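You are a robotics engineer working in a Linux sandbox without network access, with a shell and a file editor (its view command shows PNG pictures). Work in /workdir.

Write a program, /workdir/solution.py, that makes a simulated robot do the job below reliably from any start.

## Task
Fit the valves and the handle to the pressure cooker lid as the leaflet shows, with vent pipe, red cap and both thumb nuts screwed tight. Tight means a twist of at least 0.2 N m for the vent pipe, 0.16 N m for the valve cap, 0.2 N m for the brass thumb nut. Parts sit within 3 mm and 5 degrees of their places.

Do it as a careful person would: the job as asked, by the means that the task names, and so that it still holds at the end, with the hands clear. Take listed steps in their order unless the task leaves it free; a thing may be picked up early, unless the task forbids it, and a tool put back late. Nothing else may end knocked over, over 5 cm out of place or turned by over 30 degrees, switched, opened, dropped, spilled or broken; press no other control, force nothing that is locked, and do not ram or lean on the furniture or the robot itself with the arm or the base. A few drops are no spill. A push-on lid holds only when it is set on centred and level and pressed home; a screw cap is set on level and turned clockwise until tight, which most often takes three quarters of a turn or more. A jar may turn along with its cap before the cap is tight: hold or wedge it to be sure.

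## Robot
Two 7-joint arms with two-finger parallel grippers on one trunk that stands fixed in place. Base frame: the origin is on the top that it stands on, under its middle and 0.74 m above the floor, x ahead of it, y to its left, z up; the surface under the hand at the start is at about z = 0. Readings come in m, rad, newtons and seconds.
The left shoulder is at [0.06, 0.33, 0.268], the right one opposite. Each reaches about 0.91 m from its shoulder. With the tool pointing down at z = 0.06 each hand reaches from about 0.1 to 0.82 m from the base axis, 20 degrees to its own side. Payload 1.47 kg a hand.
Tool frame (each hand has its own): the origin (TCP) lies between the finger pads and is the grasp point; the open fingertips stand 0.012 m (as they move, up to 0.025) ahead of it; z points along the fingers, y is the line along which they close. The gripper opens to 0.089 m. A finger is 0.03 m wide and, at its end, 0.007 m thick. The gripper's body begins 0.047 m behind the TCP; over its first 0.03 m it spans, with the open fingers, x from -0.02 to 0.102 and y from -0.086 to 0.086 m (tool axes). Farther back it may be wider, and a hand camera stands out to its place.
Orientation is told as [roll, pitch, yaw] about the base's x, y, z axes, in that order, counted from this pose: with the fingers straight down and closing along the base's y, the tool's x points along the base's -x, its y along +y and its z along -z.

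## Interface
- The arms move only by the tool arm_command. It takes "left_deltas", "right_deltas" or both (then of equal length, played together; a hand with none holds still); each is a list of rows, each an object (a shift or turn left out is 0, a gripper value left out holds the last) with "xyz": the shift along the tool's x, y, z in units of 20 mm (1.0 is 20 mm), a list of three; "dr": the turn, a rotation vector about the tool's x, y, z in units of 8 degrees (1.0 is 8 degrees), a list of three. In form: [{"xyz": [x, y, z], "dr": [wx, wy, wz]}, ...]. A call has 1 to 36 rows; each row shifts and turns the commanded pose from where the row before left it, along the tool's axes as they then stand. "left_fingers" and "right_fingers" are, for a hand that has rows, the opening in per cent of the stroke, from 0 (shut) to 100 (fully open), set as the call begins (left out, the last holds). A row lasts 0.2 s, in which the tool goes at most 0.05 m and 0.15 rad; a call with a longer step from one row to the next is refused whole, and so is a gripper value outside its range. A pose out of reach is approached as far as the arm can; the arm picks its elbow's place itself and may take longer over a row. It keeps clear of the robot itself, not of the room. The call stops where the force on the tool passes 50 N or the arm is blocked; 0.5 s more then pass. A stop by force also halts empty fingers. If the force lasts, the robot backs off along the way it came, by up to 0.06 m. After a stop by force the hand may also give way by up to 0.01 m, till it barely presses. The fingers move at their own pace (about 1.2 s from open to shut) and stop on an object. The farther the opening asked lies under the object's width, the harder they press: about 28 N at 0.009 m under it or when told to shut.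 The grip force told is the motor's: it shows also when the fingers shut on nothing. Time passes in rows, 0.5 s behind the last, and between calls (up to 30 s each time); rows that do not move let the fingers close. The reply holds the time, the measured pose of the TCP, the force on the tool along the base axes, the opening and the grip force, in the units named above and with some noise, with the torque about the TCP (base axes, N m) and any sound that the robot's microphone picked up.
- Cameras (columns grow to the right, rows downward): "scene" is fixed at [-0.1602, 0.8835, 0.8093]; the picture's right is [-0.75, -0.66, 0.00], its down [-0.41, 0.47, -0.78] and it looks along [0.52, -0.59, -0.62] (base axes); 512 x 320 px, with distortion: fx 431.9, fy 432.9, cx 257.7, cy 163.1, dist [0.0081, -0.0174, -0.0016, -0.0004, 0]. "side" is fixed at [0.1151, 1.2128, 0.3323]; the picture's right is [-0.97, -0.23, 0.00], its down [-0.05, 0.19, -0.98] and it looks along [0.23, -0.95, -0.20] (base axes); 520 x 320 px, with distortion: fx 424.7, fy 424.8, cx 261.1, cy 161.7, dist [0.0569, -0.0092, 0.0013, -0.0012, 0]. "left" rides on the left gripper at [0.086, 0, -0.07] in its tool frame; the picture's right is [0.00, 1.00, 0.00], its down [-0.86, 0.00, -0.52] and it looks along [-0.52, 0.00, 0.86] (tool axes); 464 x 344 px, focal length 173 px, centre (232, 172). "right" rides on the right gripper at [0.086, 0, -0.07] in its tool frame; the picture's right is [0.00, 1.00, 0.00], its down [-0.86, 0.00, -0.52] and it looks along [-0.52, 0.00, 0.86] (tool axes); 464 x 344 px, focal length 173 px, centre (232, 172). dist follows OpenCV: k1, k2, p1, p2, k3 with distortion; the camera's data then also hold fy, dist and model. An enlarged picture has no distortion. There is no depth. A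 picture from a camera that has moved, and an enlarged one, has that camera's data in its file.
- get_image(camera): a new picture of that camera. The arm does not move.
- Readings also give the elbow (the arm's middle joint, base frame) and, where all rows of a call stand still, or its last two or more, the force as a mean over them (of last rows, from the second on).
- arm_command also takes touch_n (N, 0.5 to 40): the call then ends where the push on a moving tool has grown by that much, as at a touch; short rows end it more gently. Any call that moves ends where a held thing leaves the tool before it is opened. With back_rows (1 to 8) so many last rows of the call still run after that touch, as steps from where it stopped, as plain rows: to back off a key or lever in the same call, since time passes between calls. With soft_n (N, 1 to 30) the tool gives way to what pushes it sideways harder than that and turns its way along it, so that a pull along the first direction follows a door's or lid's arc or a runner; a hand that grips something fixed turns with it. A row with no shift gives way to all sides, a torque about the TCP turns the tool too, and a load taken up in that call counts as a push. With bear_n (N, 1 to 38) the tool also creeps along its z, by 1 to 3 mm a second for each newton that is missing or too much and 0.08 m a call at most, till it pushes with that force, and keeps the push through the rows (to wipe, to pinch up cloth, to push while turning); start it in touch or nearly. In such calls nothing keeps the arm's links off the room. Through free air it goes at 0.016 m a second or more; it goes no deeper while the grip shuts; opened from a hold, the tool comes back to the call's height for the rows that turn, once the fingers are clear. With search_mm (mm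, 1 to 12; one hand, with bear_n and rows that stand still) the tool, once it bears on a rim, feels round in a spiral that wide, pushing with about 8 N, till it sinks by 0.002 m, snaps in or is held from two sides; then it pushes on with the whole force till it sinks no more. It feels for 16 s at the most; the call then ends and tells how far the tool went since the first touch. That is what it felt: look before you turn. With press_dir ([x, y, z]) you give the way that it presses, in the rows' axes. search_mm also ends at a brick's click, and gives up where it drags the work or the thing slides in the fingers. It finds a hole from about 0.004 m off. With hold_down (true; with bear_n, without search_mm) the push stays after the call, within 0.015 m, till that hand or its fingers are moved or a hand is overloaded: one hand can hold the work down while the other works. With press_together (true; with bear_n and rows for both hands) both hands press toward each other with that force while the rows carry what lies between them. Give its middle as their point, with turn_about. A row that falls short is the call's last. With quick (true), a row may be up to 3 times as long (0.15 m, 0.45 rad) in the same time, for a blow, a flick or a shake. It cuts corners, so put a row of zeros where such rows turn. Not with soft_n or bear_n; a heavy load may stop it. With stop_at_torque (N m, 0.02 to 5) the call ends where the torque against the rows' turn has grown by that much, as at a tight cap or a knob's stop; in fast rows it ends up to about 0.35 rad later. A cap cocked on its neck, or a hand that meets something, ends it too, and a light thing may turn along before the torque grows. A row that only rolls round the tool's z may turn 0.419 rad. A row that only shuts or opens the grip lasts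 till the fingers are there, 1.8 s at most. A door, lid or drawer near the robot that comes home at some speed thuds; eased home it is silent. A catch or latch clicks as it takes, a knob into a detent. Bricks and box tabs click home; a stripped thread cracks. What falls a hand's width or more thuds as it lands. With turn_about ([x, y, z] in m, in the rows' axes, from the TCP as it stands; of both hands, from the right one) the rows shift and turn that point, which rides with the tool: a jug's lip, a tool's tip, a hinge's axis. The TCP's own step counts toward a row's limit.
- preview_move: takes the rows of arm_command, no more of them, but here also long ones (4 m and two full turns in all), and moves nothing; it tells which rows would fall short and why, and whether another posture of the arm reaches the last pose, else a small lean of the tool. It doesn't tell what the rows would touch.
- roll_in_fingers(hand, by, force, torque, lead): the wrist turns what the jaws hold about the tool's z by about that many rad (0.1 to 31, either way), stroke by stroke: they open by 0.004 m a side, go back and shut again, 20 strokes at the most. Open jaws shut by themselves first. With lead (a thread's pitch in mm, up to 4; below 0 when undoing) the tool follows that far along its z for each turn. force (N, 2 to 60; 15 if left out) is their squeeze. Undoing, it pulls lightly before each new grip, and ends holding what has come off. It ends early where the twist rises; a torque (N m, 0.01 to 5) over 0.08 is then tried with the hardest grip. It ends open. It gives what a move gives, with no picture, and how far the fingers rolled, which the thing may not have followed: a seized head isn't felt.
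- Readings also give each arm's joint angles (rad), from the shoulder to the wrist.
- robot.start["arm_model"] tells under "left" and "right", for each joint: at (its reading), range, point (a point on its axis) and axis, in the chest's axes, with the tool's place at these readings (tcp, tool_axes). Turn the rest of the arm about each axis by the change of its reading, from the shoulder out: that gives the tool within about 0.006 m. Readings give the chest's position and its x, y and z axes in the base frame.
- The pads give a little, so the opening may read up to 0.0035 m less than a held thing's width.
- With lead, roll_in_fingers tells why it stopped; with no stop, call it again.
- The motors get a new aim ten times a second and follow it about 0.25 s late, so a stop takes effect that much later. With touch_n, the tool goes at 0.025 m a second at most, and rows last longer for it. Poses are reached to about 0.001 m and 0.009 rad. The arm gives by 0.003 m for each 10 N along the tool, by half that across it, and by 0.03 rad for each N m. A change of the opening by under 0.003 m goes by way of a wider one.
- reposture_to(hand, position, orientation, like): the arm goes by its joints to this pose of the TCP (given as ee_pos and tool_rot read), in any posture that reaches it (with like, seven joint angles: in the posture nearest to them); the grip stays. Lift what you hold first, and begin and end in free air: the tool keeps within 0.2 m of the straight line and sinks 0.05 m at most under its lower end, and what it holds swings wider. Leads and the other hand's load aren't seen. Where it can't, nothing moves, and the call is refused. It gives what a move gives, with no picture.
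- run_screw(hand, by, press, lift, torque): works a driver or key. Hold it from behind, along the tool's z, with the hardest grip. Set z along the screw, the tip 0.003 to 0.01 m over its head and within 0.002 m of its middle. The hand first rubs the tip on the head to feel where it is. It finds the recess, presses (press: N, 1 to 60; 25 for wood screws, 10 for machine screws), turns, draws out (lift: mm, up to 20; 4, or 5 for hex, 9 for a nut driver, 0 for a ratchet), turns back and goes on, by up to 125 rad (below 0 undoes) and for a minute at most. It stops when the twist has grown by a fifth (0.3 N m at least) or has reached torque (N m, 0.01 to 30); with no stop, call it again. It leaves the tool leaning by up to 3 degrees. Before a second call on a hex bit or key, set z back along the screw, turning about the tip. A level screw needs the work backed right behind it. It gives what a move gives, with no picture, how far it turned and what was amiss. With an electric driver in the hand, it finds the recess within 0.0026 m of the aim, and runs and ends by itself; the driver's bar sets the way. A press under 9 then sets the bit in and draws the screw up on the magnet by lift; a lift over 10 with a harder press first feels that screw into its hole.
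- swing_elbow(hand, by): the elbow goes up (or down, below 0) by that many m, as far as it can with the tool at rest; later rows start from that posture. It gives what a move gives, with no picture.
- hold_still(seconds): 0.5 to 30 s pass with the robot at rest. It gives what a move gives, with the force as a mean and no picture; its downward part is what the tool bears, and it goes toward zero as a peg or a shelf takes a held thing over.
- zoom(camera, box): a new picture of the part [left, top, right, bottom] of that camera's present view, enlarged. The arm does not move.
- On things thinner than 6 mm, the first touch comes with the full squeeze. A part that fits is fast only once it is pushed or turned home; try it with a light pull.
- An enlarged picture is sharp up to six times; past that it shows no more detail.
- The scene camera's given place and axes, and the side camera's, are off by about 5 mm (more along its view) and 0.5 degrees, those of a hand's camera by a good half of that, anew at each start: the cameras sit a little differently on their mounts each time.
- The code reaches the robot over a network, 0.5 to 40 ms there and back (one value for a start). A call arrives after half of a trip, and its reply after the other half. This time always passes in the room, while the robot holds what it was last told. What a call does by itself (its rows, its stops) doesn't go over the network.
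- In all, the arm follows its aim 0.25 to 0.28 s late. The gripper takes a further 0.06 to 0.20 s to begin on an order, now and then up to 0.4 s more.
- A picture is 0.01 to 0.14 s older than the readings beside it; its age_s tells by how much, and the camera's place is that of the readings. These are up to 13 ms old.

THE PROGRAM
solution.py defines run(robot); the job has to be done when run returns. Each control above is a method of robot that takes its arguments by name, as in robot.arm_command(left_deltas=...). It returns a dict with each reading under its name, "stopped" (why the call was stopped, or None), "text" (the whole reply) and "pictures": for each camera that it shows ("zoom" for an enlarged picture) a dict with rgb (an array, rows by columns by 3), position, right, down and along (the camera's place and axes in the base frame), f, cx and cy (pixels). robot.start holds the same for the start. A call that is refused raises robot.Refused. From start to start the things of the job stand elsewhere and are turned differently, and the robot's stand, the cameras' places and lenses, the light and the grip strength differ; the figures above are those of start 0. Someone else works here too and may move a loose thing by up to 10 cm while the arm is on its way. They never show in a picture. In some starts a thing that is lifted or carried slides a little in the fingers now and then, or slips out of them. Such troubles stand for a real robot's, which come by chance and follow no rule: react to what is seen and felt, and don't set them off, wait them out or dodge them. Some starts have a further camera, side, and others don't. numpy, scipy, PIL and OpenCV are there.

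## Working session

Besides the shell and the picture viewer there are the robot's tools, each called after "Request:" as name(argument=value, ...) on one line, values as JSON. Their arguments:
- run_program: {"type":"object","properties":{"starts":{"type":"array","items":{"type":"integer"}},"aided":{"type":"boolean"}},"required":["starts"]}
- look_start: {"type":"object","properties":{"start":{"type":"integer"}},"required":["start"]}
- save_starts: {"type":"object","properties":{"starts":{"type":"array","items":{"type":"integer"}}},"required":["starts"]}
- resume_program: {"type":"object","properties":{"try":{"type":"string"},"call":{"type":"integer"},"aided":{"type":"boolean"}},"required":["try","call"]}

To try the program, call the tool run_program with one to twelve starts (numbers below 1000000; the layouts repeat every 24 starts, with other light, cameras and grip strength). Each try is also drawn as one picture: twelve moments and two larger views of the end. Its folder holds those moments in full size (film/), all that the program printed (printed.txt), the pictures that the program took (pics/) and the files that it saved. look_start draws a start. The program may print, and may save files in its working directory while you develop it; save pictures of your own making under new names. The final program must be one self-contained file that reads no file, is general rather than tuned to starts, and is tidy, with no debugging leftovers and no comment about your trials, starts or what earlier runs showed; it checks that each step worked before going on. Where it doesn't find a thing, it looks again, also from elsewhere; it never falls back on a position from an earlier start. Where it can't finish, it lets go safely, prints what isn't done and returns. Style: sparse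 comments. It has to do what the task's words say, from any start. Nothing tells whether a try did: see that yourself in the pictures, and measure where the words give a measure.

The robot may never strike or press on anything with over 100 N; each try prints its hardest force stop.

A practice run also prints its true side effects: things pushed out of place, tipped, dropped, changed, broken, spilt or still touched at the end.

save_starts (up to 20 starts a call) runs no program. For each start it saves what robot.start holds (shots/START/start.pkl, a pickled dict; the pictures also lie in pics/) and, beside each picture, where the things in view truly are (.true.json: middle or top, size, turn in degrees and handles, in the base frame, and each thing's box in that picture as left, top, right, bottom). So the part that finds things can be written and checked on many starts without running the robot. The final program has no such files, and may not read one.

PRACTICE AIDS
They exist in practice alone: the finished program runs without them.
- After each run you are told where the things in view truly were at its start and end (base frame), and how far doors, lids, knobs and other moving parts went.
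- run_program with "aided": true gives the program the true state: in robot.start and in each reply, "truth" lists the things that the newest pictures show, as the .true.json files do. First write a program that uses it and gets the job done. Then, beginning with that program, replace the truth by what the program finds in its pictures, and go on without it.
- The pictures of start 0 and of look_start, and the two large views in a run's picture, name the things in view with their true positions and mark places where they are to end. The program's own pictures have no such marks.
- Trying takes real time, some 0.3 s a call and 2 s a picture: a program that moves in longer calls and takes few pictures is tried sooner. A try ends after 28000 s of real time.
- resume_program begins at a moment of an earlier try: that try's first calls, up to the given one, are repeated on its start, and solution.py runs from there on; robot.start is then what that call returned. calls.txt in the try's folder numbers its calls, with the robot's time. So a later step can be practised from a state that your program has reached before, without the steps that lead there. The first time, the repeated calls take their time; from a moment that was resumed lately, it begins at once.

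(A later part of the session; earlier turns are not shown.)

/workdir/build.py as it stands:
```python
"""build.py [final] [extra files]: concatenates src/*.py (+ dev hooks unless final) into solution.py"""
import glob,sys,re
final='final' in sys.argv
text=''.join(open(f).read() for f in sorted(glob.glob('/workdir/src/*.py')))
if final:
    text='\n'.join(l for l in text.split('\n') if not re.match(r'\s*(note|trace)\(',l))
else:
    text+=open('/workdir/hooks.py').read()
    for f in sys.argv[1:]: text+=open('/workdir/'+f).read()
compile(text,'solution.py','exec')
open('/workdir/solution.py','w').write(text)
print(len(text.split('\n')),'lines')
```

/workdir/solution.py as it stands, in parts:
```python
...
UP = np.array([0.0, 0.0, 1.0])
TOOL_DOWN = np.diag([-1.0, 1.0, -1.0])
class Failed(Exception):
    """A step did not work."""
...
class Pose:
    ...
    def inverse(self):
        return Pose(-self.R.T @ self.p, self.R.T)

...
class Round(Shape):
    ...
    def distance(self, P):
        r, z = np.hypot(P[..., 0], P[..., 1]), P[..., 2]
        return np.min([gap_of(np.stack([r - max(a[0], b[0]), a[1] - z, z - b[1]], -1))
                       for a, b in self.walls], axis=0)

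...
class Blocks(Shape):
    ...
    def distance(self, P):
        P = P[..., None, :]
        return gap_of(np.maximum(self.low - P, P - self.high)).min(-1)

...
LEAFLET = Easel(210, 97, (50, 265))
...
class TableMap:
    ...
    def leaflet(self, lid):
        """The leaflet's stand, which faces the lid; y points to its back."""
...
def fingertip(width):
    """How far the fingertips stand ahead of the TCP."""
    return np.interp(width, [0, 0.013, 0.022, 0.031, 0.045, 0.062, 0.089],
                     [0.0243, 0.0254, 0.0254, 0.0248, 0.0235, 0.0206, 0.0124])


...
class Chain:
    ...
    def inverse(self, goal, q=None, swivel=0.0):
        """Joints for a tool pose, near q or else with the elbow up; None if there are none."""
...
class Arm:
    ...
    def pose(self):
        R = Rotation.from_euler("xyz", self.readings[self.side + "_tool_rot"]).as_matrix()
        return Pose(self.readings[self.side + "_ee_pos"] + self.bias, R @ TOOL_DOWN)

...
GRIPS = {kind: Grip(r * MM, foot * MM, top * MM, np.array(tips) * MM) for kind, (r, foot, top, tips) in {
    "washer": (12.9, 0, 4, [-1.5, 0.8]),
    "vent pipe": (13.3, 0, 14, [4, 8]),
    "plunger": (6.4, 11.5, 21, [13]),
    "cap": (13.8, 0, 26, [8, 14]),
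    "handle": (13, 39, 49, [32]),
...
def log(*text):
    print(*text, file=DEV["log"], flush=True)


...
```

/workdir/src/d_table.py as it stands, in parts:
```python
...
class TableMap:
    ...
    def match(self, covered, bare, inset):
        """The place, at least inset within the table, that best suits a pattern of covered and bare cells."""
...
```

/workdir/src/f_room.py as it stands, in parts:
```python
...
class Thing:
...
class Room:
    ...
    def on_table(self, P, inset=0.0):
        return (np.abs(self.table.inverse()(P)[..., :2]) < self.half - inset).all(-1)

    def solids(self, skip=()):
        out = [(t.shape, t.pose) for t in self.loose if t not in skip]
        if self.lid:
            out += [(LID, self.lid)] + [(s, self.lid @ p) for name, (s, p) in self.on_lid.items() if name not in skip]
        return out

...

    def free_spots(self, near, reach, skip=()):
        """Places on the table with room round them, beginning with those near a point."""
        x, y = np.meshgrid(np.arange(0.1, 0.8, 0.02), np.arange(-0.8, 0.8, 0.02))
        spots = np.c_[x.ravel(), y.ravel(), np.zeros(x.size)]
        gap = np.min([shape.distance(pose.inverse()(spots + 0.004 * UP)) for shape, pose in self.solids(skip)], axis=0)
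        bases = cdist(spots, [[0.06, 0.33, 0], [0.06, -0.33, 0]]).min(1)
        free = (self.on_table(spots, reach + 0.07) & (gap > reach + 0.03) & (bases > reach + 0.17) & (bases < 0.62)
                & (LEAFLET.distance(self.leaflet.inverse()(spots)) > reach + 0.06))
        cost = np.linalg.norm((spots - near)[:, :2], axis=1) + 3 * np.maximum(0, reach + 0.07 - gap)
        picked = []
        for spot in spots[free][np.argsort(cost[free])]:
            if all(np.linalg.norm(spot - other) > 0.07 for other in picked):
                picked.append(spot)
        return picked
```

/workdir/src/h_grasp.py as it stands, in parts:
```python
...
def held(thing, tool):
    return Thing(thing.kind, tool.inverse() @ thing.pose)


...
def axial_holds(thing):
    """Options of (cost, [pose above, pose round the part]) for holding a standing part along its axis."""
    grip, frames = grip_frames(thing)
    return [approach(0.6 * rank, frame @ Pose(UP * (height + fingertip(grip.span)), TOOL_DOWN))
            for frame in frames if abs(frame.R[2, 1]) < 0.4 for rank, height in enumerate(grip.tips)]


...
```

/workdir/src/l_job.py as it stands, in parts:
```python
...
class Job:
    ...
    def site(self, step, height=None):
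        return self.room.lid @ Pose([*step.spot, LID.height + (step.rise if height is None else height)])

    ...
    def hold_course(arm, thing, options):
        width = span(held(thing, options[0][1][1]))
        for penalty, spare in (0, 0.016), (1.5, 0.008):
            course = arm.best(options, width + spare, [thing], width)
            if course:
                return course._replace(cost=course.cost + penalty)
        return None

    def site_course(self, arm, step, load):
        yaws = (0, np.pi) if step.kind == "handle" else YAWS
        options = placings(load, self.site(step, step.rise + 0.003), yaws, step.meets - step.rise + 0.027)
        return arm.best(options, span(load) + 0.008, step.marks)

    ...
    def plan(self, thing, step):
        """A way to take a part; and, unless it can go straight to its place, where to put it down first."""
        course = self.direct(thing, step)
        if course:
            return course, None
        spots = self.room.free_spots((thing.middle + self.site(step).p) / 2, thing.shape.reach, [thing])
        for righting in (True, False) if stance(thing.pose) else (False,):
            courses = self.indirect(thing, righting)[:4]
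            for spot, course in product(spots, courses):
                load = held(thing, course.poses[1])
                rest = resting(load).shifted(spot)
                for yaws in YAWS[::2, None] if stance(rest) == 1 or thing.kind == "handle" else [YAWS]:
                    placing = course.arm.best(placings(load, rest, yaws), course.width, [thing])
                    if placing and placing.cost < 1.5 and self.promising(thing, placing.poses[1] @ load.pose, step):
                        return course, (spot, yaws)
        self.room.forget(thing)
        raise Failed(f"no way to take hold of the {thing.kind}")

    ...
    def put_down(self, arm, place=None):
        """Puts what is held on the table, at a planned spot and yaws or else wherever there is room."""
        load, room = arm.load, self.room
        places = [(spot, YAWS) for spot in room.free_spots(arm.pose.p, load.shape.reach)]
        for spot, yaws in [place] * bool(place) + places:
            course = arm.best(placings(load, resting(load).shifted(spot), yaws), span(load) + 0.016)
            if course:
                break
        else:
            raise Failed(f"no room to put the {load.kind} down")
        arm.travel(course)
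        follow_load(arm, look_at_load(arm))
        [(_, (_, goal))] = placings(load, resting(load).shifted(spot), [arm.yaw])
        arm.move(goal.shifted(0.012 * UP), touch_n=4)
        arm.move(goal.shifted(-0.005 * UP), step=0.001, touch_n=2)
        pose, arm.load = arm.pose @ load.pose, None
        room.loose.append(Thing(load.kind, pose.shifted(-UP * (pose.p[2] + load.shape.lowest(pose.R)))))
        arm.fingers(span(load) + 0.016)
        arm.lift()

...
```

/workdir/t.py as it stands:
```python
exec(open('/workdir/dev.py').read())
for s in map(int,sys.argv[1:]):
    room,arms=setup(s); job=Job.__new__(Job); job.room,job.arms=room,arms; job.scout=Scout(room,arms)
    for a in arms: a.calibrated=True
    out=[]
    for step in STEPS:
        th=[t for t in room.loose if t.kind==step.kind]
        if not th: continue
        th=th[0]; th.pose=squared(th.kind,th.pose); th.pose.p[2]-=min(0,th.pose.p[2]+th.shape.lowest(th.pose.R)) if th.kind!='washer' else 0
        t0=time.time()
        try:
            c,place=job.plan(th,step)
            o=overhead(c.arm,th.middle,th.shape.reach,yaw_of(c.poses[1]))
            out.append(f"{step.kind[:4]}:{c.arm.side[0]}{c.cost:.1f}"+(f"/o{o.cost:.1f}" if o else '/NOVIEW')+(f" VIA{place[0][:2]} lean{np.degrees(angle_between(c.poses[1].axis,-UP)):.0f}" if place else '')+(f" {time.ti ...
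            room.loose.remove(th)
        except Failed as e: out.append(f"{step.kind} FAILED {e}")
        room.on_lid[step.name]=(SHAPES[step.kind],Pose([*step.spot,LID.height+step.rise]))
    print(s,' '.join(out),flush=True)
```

```bash
cd /workdir; python3 - <<'E'
s=open('src/f_room.py').read()
a=s.index('    def free_spots(')
s=s[:a]+'''    def free_spots(self, near, reach, shoulders, skip=()):
        """Places on the table with room round them; first those near a point and handy for one of the shoulders."""
        x, y = np.meshgrid(np.arange(0.1, 0.8, 0.02), np.arange(-0.8, 0.8, 0.02))
        spots = np.c_[x.ravel(), y.ravel(), np.zeros(x.size)]
        gap = np.min([shape.distance(pose.inverse()(spots + 0.004 * UP)) for shape, pose in self.solids(skip)], axis=0)
        free = (self.on_table(spots, reach + 0.07) & (gap > reach + 0.03) & (np.hypot(x, y).ravel() > reach + 0.15)
                & (LEAFLET.distance(self.leaflet.inverse()(spots)) > reach + 0.06))
        away = cdist(spots[:, :2], np.array(shoulders)[:, :2])
        cost = (np.linalg.norm((spots - near)[:, :2], axis=1) + 3 * np.maximum(0, reach + 0.07 - gap)
                + 5 * np.maximum(0, np.abs(away - 0.43) - 0.13).min(1))
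        picked = []
        for spot in spots[free][np.argsort(cost[free])]:
            if all(np.linalg.norm(spot - other) > 0.07 for other in picked):
                picked.append(spot)
        return picked
'''
open('src/f_room.py','w').write(s)
s=open('src/l_job.py').read()
s=s.replace('''        spots = self.room.free_spots((thing.middle + self.site(step).p) / 2, thing.shape.reach, [thing])
''','''        usual = held(thing, axial_holds(Thing(thing.kind, Pose(thing.pose.p)))[0][1][1])
        usual.pose.R = TOOL_DOWN
        fitters = [arm.chain.shoulder for arm in self.arms if arm.calibrated and self.site_course(arm, step, usual)]
        if not fitters:
            raise Failed(f"the place for the {step.name} is out of reach")
        spots = self.room.free_spots((thing.middle + self.site(step).p) / 2, thing.shape.reach, fitters, [thing])
''')
s=s.replace('''        usual = held(thing, axial_holds(Thing(thing.kind, Pose(thing.pose.p)))[0][1][1])
        usual.pose.R = TOOL_DOWN
''','''        usual = Thing(thing.kind, Pose(UP * (GRIPS[thing.kind].tips[0] + fingertip(0.025)), TOOL_DOWN))
''')
s=s.replace("room.free_spots(arm.pose.p, load.shape.reach)","room.free_spots(arm.pose.p, load.shape.reach, [arm.chain.shoulder])")
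open('src/l_job.py','w').write(s)
E
python3 t.py 0 5 17 > a.txt 2>&1 & python3 t.py 19 22 23 > b.txt 2>&1; wait; cat a.txt b.txt | grep -oE "^[0-9]+ |[a-z]+:[lr0-9./o]+ VIA[^]]*\] lean[0-9]+( [0-9]+s)?|FAIL.*|NOVIEW|.*rror.*" | tr '\n' ' '; python3 build.py; python3 -m pyflakes solution.py 2>&1 | head
```

```text
0  nut:l1.4/o2.3 VIA[0.34 0.44] lean36 12s 5  vent:r0.8/o0.8 VIA[0.1  0.16] lean24 8s cap:l1.7/o0.8 VIA[ 0.18 -0.02] lean24 4s 17  plun:r2.7/o0.2 VIA[ 0.22 -0.06] lean0 cap:r0.4/o0.0 VIA[ 0.12 -0.16] lean12 17s 19  vent:r0.0/o0.5 VIA[0.14 0.18] lean0 6s nut:l1.9/o2.8 VIA[0.12 0.22] lean36 13s 22  cap:l3.6/o0.4 VIA[ 0.36 -0.02] lean40 nut:r1.5/o1.6 VIA[0.36 0.44] lean36 16s 23  nut:l1.4/o2.4 VIA[ 0.24 -0.04] lean36 9s 1978 lines
python3.13: No module named pyflakes
```

Request:
run_program(starts=[5], aided=true)

```text
start 5: the program ran to its end; ended at 125 s after 89 calls; force stops 0; side effects: cl board is still touched; cl seal is still touched; picture: runs/015_start5/film.png
truly, at the start (base frame, m): cooker lid middle [0.346, 0.112, 0.03], turned 37.0 degrees; fibre washer middle [0.143, -0.115, 0.018], turned -139.0 degrees; pressure weight middle [0.225, -0.092, 0.019], turned -167.0 degrees; valve plunger middle [0.262, -0.131, 0.011], turned 112.0 degrees; lid handle middle [0.591, 0.345, 0.025], turned -72.0 degrees; vent pipe middle [0.088, 0.048, 0.02], turned 153.0 degrees; valve cap middle [0.024, -0.212, 0.014], turned -49.0 degrees; brass thumb nut middle [0.556, 0.208, 0.008], turned -102.0 degrees; brass thumb nut middle [0.171, 0.325, 0.008], turned 125.0 degrees; leaflet middle [0.637, -0.031, 0.133], turned -135.0 degrees; valve parts board middle [0.091, -0.123, 0.01], turned -139.0 degrees
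truly, at the end (base frame, m): cooker lid middle [0.346, 0.112, 0.03], turned 37.0 degrees; fibre washer middle [0.143, -0.116, 0.019], turned -144.0 degrees; pressure weight middle [0.225, -0.092, 0.019], turned -167.0 degrees; valve plunger middle [0.262, -0.131, 0.011], turned 112.0 degrees; lid handle middle [0.591, 0.345, 0.025], turned -72.0 degrees; vent pipe middle [0.088, 0.048, 0.02], turned 153.0 degrees; valve cap middle [0.024, -0.212, 0.014], turned -49.0 degrees; brass thumb nut middle [0.556, 0.208, 0.008], turned -102.0 degrees; brass thumb nut middle [0.171, 0.325, 0.008], turned 125.0 degrees; valve parts board middle [0.09, -0.123, 0.01], turned -140.0 degrees
 return _wrapit(obj, method, *args, **kwds)
    result = getattr(arr, method)(*args, **kwds)
numpy._core._exceptions._UFuncOutputCastingError: Cannot cast ufunc 'multiply' output from dtype('float64') to dtype('bool') with casting rule 'same_kind'
```

```bash
cd /workdir; grep -v -E "reposture|cal support" runs/015_start5/log.txt | cut -c1-230 | tail -48
```

```text
   [81] t=119 l arm_comma {'touch_n': 5} p=[ 143.57 -114.6    54.35] w=41.4 F=[-0.1, -0.8, -0.5] M=[-0.02, 0.0, 0.01]
 [83] take washer support=0.9 aloft=-0.27 d=[ 0.04 -0.23  0.  ] p=[ 143.28 -115.45   17.9 ] axis=[-0.  0.  1.]
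   [84] t=121 l arm_comma {} p=[ 142.97 -115.72   46.71] w=41.4 F=[-0.6, -0.1, 0.2] M=[-0.02, 0.0, 0.01]
   [85] t=122 l arm_comma {'touch_n': 4} p=[ 144.07 -115.42   39.71] w=41.4 F=[-0.9, 0.0, -1.1] M=[-0.02, -0.01, 0.03]
   [86] t=122 l arm_comma {} p=[ 142.67 -115.52   39.31] w=41.4 F=[0.3, 0.8, 0.8] M=[0.02, 0.01, -0.01]
      truth {'e washer': ([143, -116, 19], 1), 'ts board': ([90, -123, 10], 0)}
   [87] t=124 l arm_comma {'left_fingers': 0.0} p=[ 142.77 -115.92   40.51] w=24.1 F=[-0.3, -0.9, 2.6] M=[0.0, -0.01, 0.05]
Traceback (most recent call last):
numpy._core._exceptions._UFuncOutputCastingError: Cannot cast ufunc 'multiply' output from dtype('float64') to dtype('bool') with casting rule 'same_kind'

During handling of the above exception, another exception occurred:

Traceback (most recent call last):
  File "solution.py", line 1973, in run
    plain_run(robot)
    ~~~~~~~~~^^^^^^^
  File "solution.py", line 1913, in run
    job.persist(job.fit, step)
    ~~~~~~~~~~~^^^^^^^^^^^^^^^
  File "solution.py", line 1886, in persist
    return action(*arguments)
  File "solution.py", line 1846, in fit
    arm = self.fetch(step)
  File "solution.py", line 1757, in fetch
    self.take(course, thing, views)
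    ~~~~~~~~~^^^^^^^^^^^^^^^^^^^^^^
  File "solution.py", line 1726, in take
    arm.load.pose, _ = measure_load(arm, look_at_load(arm), [2 * MM, 2 * MM, 0, 0, 0, 0], np.eye(3))
                       ~~~~~~~~~~~~^^^^^^^^^^^^^^^^^^^^^^^^^^^^^^^^^^^^^^^^^^^^^^^^^^^^^^^^^^^^^^^^^
  File "solution.py", line 1248, in measure_load
    trace("load", view, (load.shape, seen), support=view.support(load.shape, seen), slack=np.array(slack) > 0, d=((view.tool.inverse() @ seen)(load.shape.middle) - load.middle) * 1000, tilt=np.degrees(turn_of(view.tool.R.T @ seen.
    ~~~~~^^^^^^^^^^^^^^^^^^^^^^^^^^^^^^^^^^^^^^^^^^^^^^^^^^^^^^^^^^^^^^^^^^^^^^^^^^^^^^^^^^^^^^^^^^^^^^^^^^^^^^^^^^^^^^^^^^^^^^^^^^^^^^^^^^^^^^^^^^^^^^^^^^^^^^^^^^^^^^^^^^^^^^^^^^^^^^^^^^^^^^^^^^^^^^^^^^^^^^^^^^^^^^^^^^^^^^^^^^^^^
  File "solution.py", line 1954, in trace
    text = " ".join(f"{k}={np.round(v, 2) if not isinstance(v, str) else v}" for k, v in values.items())
  File "solution.py", line 1954, in <genexpr>
    text = " ".join(f"{k}={np.round(v, 2) if not isinstance(v, str) else v}" for k, v in values.items())
                           ~~~~~~~~^^^^^^
numpy._core._exceptions._UFuncOutputCastingError: Cannot cast ufunc 'multiply' output from dtype('float64') to dtype('bool') with casting rule 'same_kind'

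real 164.784277677536
```

```bash
cd /workdir; sed -i 's/slack=np.array(slack) > 0,/free=str(np.flatnonzero(slack)),/' src/i_sight.py; sed -i 's/width + spare, \[thing\], width)/width + spare, [thing], width - 0.006)/' src/l_job.py; python3 build.py; grep -v -E "reposture|cal support|truth" runs/015_start5/log.txt | cut -c1-150 | head -32
```

```text
1978 lines
 [4] lid rim=0.98 support=0.8 p=[349.98 113.46   0.  ] yaw=35.79
 [25] calibrated x=[-0.71 -2.1   4.01 -3.04 -1.23 -4.13 -5.08 -1.59] miss=[-0.43  2.    2.07 -1.11 -0.97  0.22  1.05 -2.   -0.61 -0.75 -0.78  1.63]
 [25] align d=[-5.08 -1.59 -0.  ] turn=0.0 p=[344.9  111.87   0.  ] yaw=35.79
 [46] calibrated x=[-0.18  0.97 -0.88 -1.8  -3.45 -2.32  0.17  0.36] miss=[-0.67  0.47  0.34  0.3  -0.33 -0.7   1.2   0.93 -0.65 -0.97  0.2   0.18]
 [46] align d=[0.17 0.36 0.  ] turn=0.0 p=[345.07 112.22   0.  ] yaw=35.79
 [49] wide side=right p=[0.35 0.17 0.24]
 [50] identify cap merit=1.11 p=[  23.91 -212.34   13.7 ] axis=[-0.75 -0.66  0.  ]
 [51] identify washer merit=1.33 p=[ 143.24 -114.73   17.9 ] axis=[-0. -0.  1.]
 [52] board support=0.89 p=[  90.75 -123.3     0.  ] yaw=-138.94
 [53] identify plunger merit=0.8 p=[177.79 327.37  11.45] axis=[0. 0. 1.]
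 [54] identify plunger merit=1.05 p=[ 258.64 -136.94    6.4 ] axis=[-0.52 -0.85  0.  ]
 [55] identify handle merit=0.29 p=[585.39 363.09  24.6 ] axis=[-0. -0.  1.]
 [56] identify weight merit=1.13 p=[225.45 -92.25  18.65] axis=[0. 0. 1.]
 [57] identify vent pipe merit=0.06 p=[373.74 243.22  19.65] axis=[-0. -0.  1.]
 [58] identify vent pipe merit=0.52 p=[556.33 412.6   13.3 ] axis=[-0.88  0.48  0.  ]
 [61] wide side=right p=[0.5  0.04 0.24]
 [62] identify nut merit=1.02 p=[556.07 208.78   7.45] axis=[0. 0. 1.]
 [63] identify handle merit=0.7 p=[600.33 316.58  24.6 ] axis=[-0. -0.  1.]
 [67] wide side=right p=[ 0.1  -0.11  0.24]
 [68] identify vent pipe merit=1.19 p=[88.15 48.44 19.65] axis=[0. 0. 1.]
 [71] wide side=left p=[0.38 0.45 0.24]
 [72] identify nut merit=1.07 p=[171.65 323.82   7.45] axis=[0. 0. 1.]
 [73] identify handle merit=1.03 p=[588.76 345.66  24.6 ] axis=[0. 0. 1.]
 [73] ===== step=washer real=139
 [78] examine washer merit=1.27 d=[ 0.16 -0.37 -0.  ] axis=[-0.  0.  1.]
 [78] plan side=left cost=0.0 place=direct
   [79] t=115 l arm_comma {'left_fingers': 46.404494382022484} p=[121.87 -48.   110.45] w=41.4 F=[-0.3, -1.1, 0.0] M=[-0.02, 0.0, 0.01]
   [81] t=119 l arm_comma {'touch_n': 5} p=[ 143.57 -114.6    54.35] w=41.4 F=[-0.1, -0.8, -0.5] M=[-0.02, 0.0, 0.01]
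 [83] take washer support=0.9 aloft=-0.27 d=[ 0.04 -0.23  0.  ] p=[ 143.28 -115.45   17.9 ] axis=[-0.  0.  1.]
   [84] t=121 l arm_comma {} p=[ 142.97 -115.72   46.71] w=41.4 F=[-0.6, -0.1, 0.2] M=[-0.02, 0.0, 0.01]
   [85] t=122 l arm_comma {'touch_n': 4} p=[ 144.07 -115.42   39.71] w=41.4 F=[-0.9, 0.0, -1.1] M=[-0.02, -0.01, 0.03]
   [86] t=122 l arm_comma {} p=[ 142.67 -115.52   39.31] w=41.4 F=[0.3, 0.8, 0.8] M=[0.02, 0.01, -0.01]
```

Request:
run_program(starts=[5,9], aided=true)

```text
start 5: the program ran to its end; ended at 1293 s after 672 calls; force stops 0; side effects: none; picture: runs/016_start5/film.png
truly, at the start (base frame, m): cooker lid middle [0.346, 0.112, 0.03], turned 37.0 degrees; fibre washer middle [0.143, -0.115, 0.018], turned -139.0 degrees; pressure weight middle [0.225, -0.092, 0.019], turned -167.0 degrees; valve plunger middle [0.262, -0.131, 0.011], turned 112.0 degrees; lid handle middle [0.591, 0.345, 0.025], turned -72.0 degrees; vent pipe middle [0.088, 0.048, 0.02], turned 153.0 degrees; valve cap middle [0.024, -0.212, 0.014], turned -49.0 degrees; brass thumb nut middle [0.556, 0.208, 0.008], turned -102.0 degrees; brass thumb nut middle [0.171, 0.325, 0.008], turned 125.0 degrees; leaflet middle [0.637, -0.031, 0.133], turned -135.0 degrees; valve parts board middle [0.091, -0.123, 0.01], turned -139.0 degrees
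truly, at the end (base frame, m): cooker lid middle [0.346, 0.111, 0.03], turned 37.0 degrees; fibre washer middle [0.273, 0.125, 0.038], turned -116.0 degrees; pressure weight middle [0.225, -0.092, 0.019], turned -167.0 degrees; valve plunger middle [0.262, -0.131, 0.011], turned 112.0 degrees; lid handle middle [0.591, 0.345, 0.025], turned -72.0 degrees; vent pipe middle [0.273, 0.125, 0.063], turned -27.0 degrees; valve cap middle [0.024, -0.212, 0.014], turned -49.0 degrees; brass thumb nut middle [0.556, 0.208, 0.008], turned -102.0 degrees; brass thumb nut middle [0.171, 0.325, 0.008], turned 125.0 degrees; leaflet middle [0.637, -0.031, 0.133], turned -135.0 degrees; valve parts board middle [0.091, -0.123, 0.01], turned -139.0 degrees
Not done: vent pipe, plunger, cap, handle, first thumb nut, second thumb nut, weight (the vent pipe can't be found).

start 9: the program ran to its end; ended at 1275 s after 733 calls; force stops 0; side effects: none; picture: runs/016_start9/film.png
truly, at the start (base frame, m): cooker lid middle [0.416, -0.148, 0.03], turned 131.0 degrees; fibre washer middle [0.551, -0.418, 0.018], turned -73.0 degrees; pressure weight middle [0.633, -0.211, 0.019], turned 58.0 degrees; valve plunger middle [0.688, -0.288, 0.011], turned 75.0 degrees; lid handle middle [0.174, 0.03, 0.025], turned -49.0 degrees; vent pipe middle [0.617, -0.284, 0.02], turned -123.0 degrees; valve cap middle [0.26, -0.338, 0.016], turned -121.0 degrees; brass thumb nut middle [0.32, 0.109, 0.008], turned 58.0 degrees; brass thumb nut middle [0.15, -0.071, 0.008], turned 165.0 degrees; valve parts board middle [0.537, -0.47, 0.01], turned -73.0 degrees; leaflet middle [0.632, 0.042, 0.133], turned -47.0 degrees
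truly, at the end (base frame, m): cooker lid middle [0.416, -0.148, 0.03], turned 131.0 degrees; fibre washer middle [0.407, -0.222, 0.038], turned -57.0 degrees; pressure weight middle [0.633, -0.211, 0.019], turned 58.0 degrees; valve plunger middle [0.341, -0.147, 0.05], turned 161.0 degrees; lid handle middle [0.174, 0.03, 0.025], turned -49.0 degrees; vent pipe middle [0.407, -0.222, 0.059], turned -105.0 degrees; valve cap middle [0.26, -0.338, 0.016], turned -121.0 degrees; brass thumb nut middle [0.32, 0.109, 0.008], turned 58.0 degrees; brass thumb nut middle [0.15, -0.071, 0.008], turned 165.0 degrees; valve parts board middle [0.537, -0.47, 0.01], turned -73.0 degrees; leaflet middle [0.632, 0.042, 0.133], turned -47.0 degrees
Not done: plunger, cap, handle, first thumb nut, second thumb nut, weight (the plunger can't be found).
```

```bash
cd /workdir; cat > lg.sh <<'E'
#!/bin/bash
# lg.sh RUN START LO HI [extra grep -v pattern]
awk -v lo=$3 -v hi=$4 '{ if (match($0,/\[[0-9]+\]/) && RSTART<6) n=substr($0,RSTART+1,RLENGTH-2)+0; if (n>=lo && n<=hi) print }' runs/$(printf %03d $1)_start$2/log.txt | grep -v -E "reposture.*\]$|cal support|identify|wide side${5:+|$5}" | sed -E 's/arm_comma //; s/ M=\[[^]]*\]//; s/stopped in row ([0-9]+) \([a-z]+ hand\): /STOP\1 /; s/the force on the tool changed by as much as was asked.*/touch/; s/([0-9]\.[0-9])[0-9]{3,}/\1/g; s/ +/ /g' | cut -c1-${W:-170}
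E
chmod +x lg.sh; grep -E "SETBACK|=====" runs/016_start*/log.txt | cut -d: -f2- | cut -c1-100; ./lg.sh 16 5 112 185 "truth|\{\} p=|fingers'"
```

```text
 [72] ===== step=washer real=121
 [104] ===== step=vent pipe real=162
 [163] SETBACK why=the vent pipe is not home
 [181] SETBACK why=the vent pipe is not where it was
 [273] SETBACK why=the vent pipe can't be found
 [354] SETBACK why=the vent pipe can't be found
 [459] SETBACK why=the vent pipe can't be found
 [571] SETBACK why=the vent pipe can't be found
 [672] SETBACK why=the vent pipe can't be found
 [66] ===== step=washer real=106
 [98] ===== step=vent pipe real=147
 [130] ===== step=plunger real=293
 [133] SETBACK why=no way to take hold of the plunger
 [174] SETBACK why=the plunger is not home
 [182] SETBACK why=no way to take hold of the plunger
 [341] SETBACK why=the plunger can't be found
 [468] SETBACK why=the plunger can't be found
 [590] SETBACK why=the plunger can't be found
 [733] SETBACK why=the plunger can't be found
 [113] t=163 r {'touch_n': 5} p=[87.86 47.41 78.66] w=43.1 F=[-0.5, 1.0, -0.1]
 [115] take vent pipe support=0.67 aloft=-0.18 d=[0.22 0.19 0. ] p=[87.86 48.12 19.65] axis=[-0. -0. 1.]
 [117] t=168 r {'touch_n': 4} p=[87.13 47.44 29.48] w=43.1 F=[0.1, 0.3, 0.0]
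 [120] load support=0.8 free=[0 1] d=[ 0.29 -0.03 -0.13] tilt=[ 0. 0. -0.]
 [125] load support=0.71 free=[0 1] d=[0.08 0.01 0. ] tilt=[ 0. 0. -0.]
 [125] load support=0.75 free=[0 1 2 4] d=[-0.76 -0.04 0.79] tilt=[ 0. 0.23 -0. ]
 [126] t=180 r {'touch_n': 4} p=[ 98.6 159.25 41.82] w=26.7 F=[-1.0, 0.3, -0.4]
 [127] t=184 r {'touch_n': 2} p=[ 98.4 158.95 29.82] w=26.7 F=[0.3, -0.2, 0.2] STOP15 touch
 [132] examine vent pipe merit=1.3 d=[-0.11 -0.03 -0.03] axis=[-0. -0. 1.]
 [132] plan side=right cost=0.87 place=direct
 [134] t=195 r {'touch_n': 5} p=[ 99.14 158.43 73.73] w=42.0 F=[-0.1, -0.1, 0.5]
 [136] take vent pipe support=0.76 aloft=0.6 d=[-0.03 -0.17 -0. ] p=[ 99.29 159.05 19.65] axis=[-0. -0. 1.]
 [138] t=200 r {'touch_n': 4} p=[ 99.21 158.94 29.33] w=42.0 F=[-0.4, 0.2, 0.4]
 [141] load support=0.8 free=[0 1] d=[ 0.25 -0.08 -0. ] tilt=[-0. -0. 0.]
 [146] mark washer support=0.92 d=[ 0.21 0.82 -0. ]
 [146] align d=[0.21 0.82 0. ] turn=0.0 p=[346.02 110.86 -0. ] yaw=35.72
 [146] load support=0.74 free=[0 1] d=[0.22 0.02 0. ] tilt=[-0. -0. -0.]
 [146] load support=0.73 free=[0 1 2 4] d=[ 0.26 0.03 -0.01] tilt=[-0. -0.15 0. ]
 [147] above part=[-0.34 0.15 13.52]
 [148] t=211 r {'touch_n': 3} p=[273.18 125.67 73.66] w=26.8 F=[-0.4, 0.5, 0.4] STOP5 touch
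 [148] height part=[-0.18 -0.17 7.82]
 [148] height part=[-0.18 -0.17 7.82]
 [150] load support=0.77 free=[1 2 4] d=[ 0. -0.04 0.1 ] tilt=[ 0. -0.05 0. ]
 [150] height part=[-0.07 -0.03 7.86]
 [151] t=276 r roll_in_f {'by': 31, 'force': 15, 'torque': 0.3, 'lead': 1.5} p=[273.43 126.05 68.99] w=40.8 F=[0.2, 0.0, 0.2] fingers rolled: 19.024 strokes: 7
 [152] t=300 r roll_in_f {'by': 31, 'force': 15, 'torque': 0.3, 'lead': 1.5} p=[273.13 126.25 68.79] w=40.1 F=[-0.1, 0.5, 0.5] fingers rolled: 0.803 strokes: 2 stopped: t
 [160] inspect support=0.41 p=[ -0.16 -0.63 -10.53] tilt=1.11
 [160] inspect 
 [162] t=311 r {'touch_n': 4} p=[273.44 125.96 68.57] w=40.1 F=[-0.5, 0.0, 1.3]
 [163] t=386 r roll_in_f {'by': -31, 'force': 30, 'lead': -1.5} p=[273.14 125.86 73.77] w=40.1 F=[-0.5, -0.6, 0.6] fingers rolled: -17.122 strokes: 7
 [163] SETBACK why=the vent pipe is not home
 [171] load support=0.0 free=[0 1] d=[0.02 0.01 0. ] tilt=[-0. 0. 0.]
 [171] load support=0.01 free=[0 1 2 4] d=[-1.88 0.06 -2.48] tilt=[ 0. 3.52 -0. ]
 [171] SLID shift=0.03 tilt=3.52
 [172] t=409 r {'touch_n': 4} p=[101.85 163.43 51.57] w=40.1 F=[0.4, 0.3, 0.8]
 [173] t=413 r {'touch_n': 2} p=[101.75 163.63 34.47] w=40.1 F=[-0.1, -0.3, 1.1]
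 [178] lid rim=0.93 support=0.77 p=[345.92 112.17 0. ] yaw=36.18
 [181] examine vent pipe merit=0.06 d=[-3.22 4.97 -0.15] axis=[-0. 0. 1.]
 [181] SETBACK why=the vent pipe is not where it was
```

```bash
cd /workdir; cat > fits.py <<'E'
"""fits.py RUN START n n n-m ...: overlays of those calls -> m.png"""
import sys,glob,cv2,numpy as np
run,s=map(int,sys.argv[1:3]); want=set()
for a in sys.argv[3:]:
    r=list(map(int,a.split('-'))); want|=set(range(r[0],r[-1]+1))
F=[f for f in sorted(glob.glob(f'runs/{run:03d}_start{s}/fit_*.jpg')) if int(f.split('_')[-2]) in want]
T=[cv2.resize(cv2.imread(f),(464,344),interpolation=cv2.INTER_AREA) for f in F]; c=min(4,len(T))
while len(T)%c: T.append(T[0]*0)
cv2.imwrite('m.png',np.vstack([np.hstack(T[i:i+c]) for i in range(0,len(T),c)]))
E
python3 fits.py 16 5 160; cp m.png ma.png; python3 fits.py 16 9 131-133 174; python3 -c "
import cv2,numpy as np
a=cv2.imread('ma.png'); b=cv2.imread('m.png'); a=np.pad(a,((0,0),(0,b.shape[1]-a.shape[1]),(0,0))); cv2.imwrite('m.png',np.vstack([a,b]))"; ./lg.sh 16 9 115 182 "truth|\{\} p=|fingers'|load supp|align"; grep identify runs/016_start9/log.txt | grep plunger | head -5
```

```text
 [117] mark washer support=0.94 d=[ 0.47 0.19 -0. ]
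 [118] above part=[ 0.17 0.25 13.96]
 [119] t=144 r {'touch_n': 3} p=[ 408.06 -221.94 72.92] w=27.0 F=[0.9, -0.2, 0.5] STOP4 touch
 [119] height part=[ 0.21 -0.17 7.87]
 [119] height part=[ 0.21 -0.17 7.87]
 [121] height part=[0.13 0.25 8. ]
 [122] t=208 r roll_in_f {'by': 31, 'force': 15, 'torque': 0.3, 'lead': 1.5} p=[ 406.98 -222.56 68.25] w=41.4 F=[-0.1, -0.5, 0.6] fingers rolled: 18.5 strokes: 7
 [123] t=233 r roll_in_f {'by': 31, 'force': 15, 'torque': 0.3, 'lead': 1.5} p=[ 407.38 -222.06 67.55] w=40.3 F=[0.3, -0.8, 0.0] fingers rolled: 1.012 strokes: 2 stopped:
 [130] inspect support=0.78 p=[0.6 0.35 3.6 ] tilt=0.22
 [130] inspect 
 [130] ===== step=plunger real=293
 [133] examine plunger merit=0.96 d=[ 0.26 -0.13 -0. ] axis=[-0. -0. -1.]
 [133] SETBACK why=no way to take hold of the plunger
 [136] lid rim=0.91 support=0.87 p=[ 415.61 -148.01 0. ] yaw=131.89
 [143] examine plunger merit=1.19 d=[ 0.77 -0.22 0. ] axis=[ 0. -0. 1.]
 [143] plan side=right cost=0.07 place=direct
 [146] t=294 r {'touch_n': 5} p=[ 688.06 -287.9 59.11] w=28.2 F=[0.0, 0.6, -0.4]
 [148] take plunger support=0.77 aloft=0.02 d=[-0.1 -0.27 0. ] p=[ 688.77 -288.51 11.45] axis=[0. 0. 1.]
 [150] t=297 r {'touch_n': 4} p=[ 690.44 -288.17 38.87] w=28.2 F=[-0.4, -0.1, -0.3]
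 [160] mark seat support=0.93 d=[0.23 0.81 0. ]
 [163] above part=[ 0.43 -0.23 15.89]
 [164] t=314 r {'touch_n': 3} p=[ 340.99 -147.83 77.56] w=12.6 F=[1.2, 0.5, 1.5] STOP9 touch
 [164] height part=[0.33 0.41 2.79]
 [164] height part=[0.33 0.41 2.79]
 [166] height part=[ 0.45 -0.08 2.31]
 [174] inspect support=0.66 p=[ 2.02 -1.74 5.34] tilt=2.02
 [174] inspect 
 [174] SETBACK why=the plunger is not home
 [177] lid rim=0.93 support=0.92 p=[ 416.1 -148.82 0. ] yaw=131.12
 [182] examine plunger merit=0.95 d=[ 0.46 -3.24 -5.33] axis=[-0. 0. -1.]
 [182] SETBACK why=no way to take hold of the plunger
 [60] identify plunger merit=0.67 p=[ 585.55 -489.05   31.45] axis=[-0.  0.  1.]
 [61] identify plunger merit=0.78 p=[ 616.9  -294.26   11.45] axis=[ 0. -0.  1.]
 [62] identify plunger merit=0.71 p=[ 627.31 -222.76   11.45] axis=[ 0. -0.  1.]
 [63] identify plunger merit=1.3 p=[ 687.86 -288.35   11.45] axis=[ 0. -0.  1.]
 [140] identify plunger merit=1.25 p=[ 688.1  -288.03   11.45] axis=[0. 0. 1.]
```

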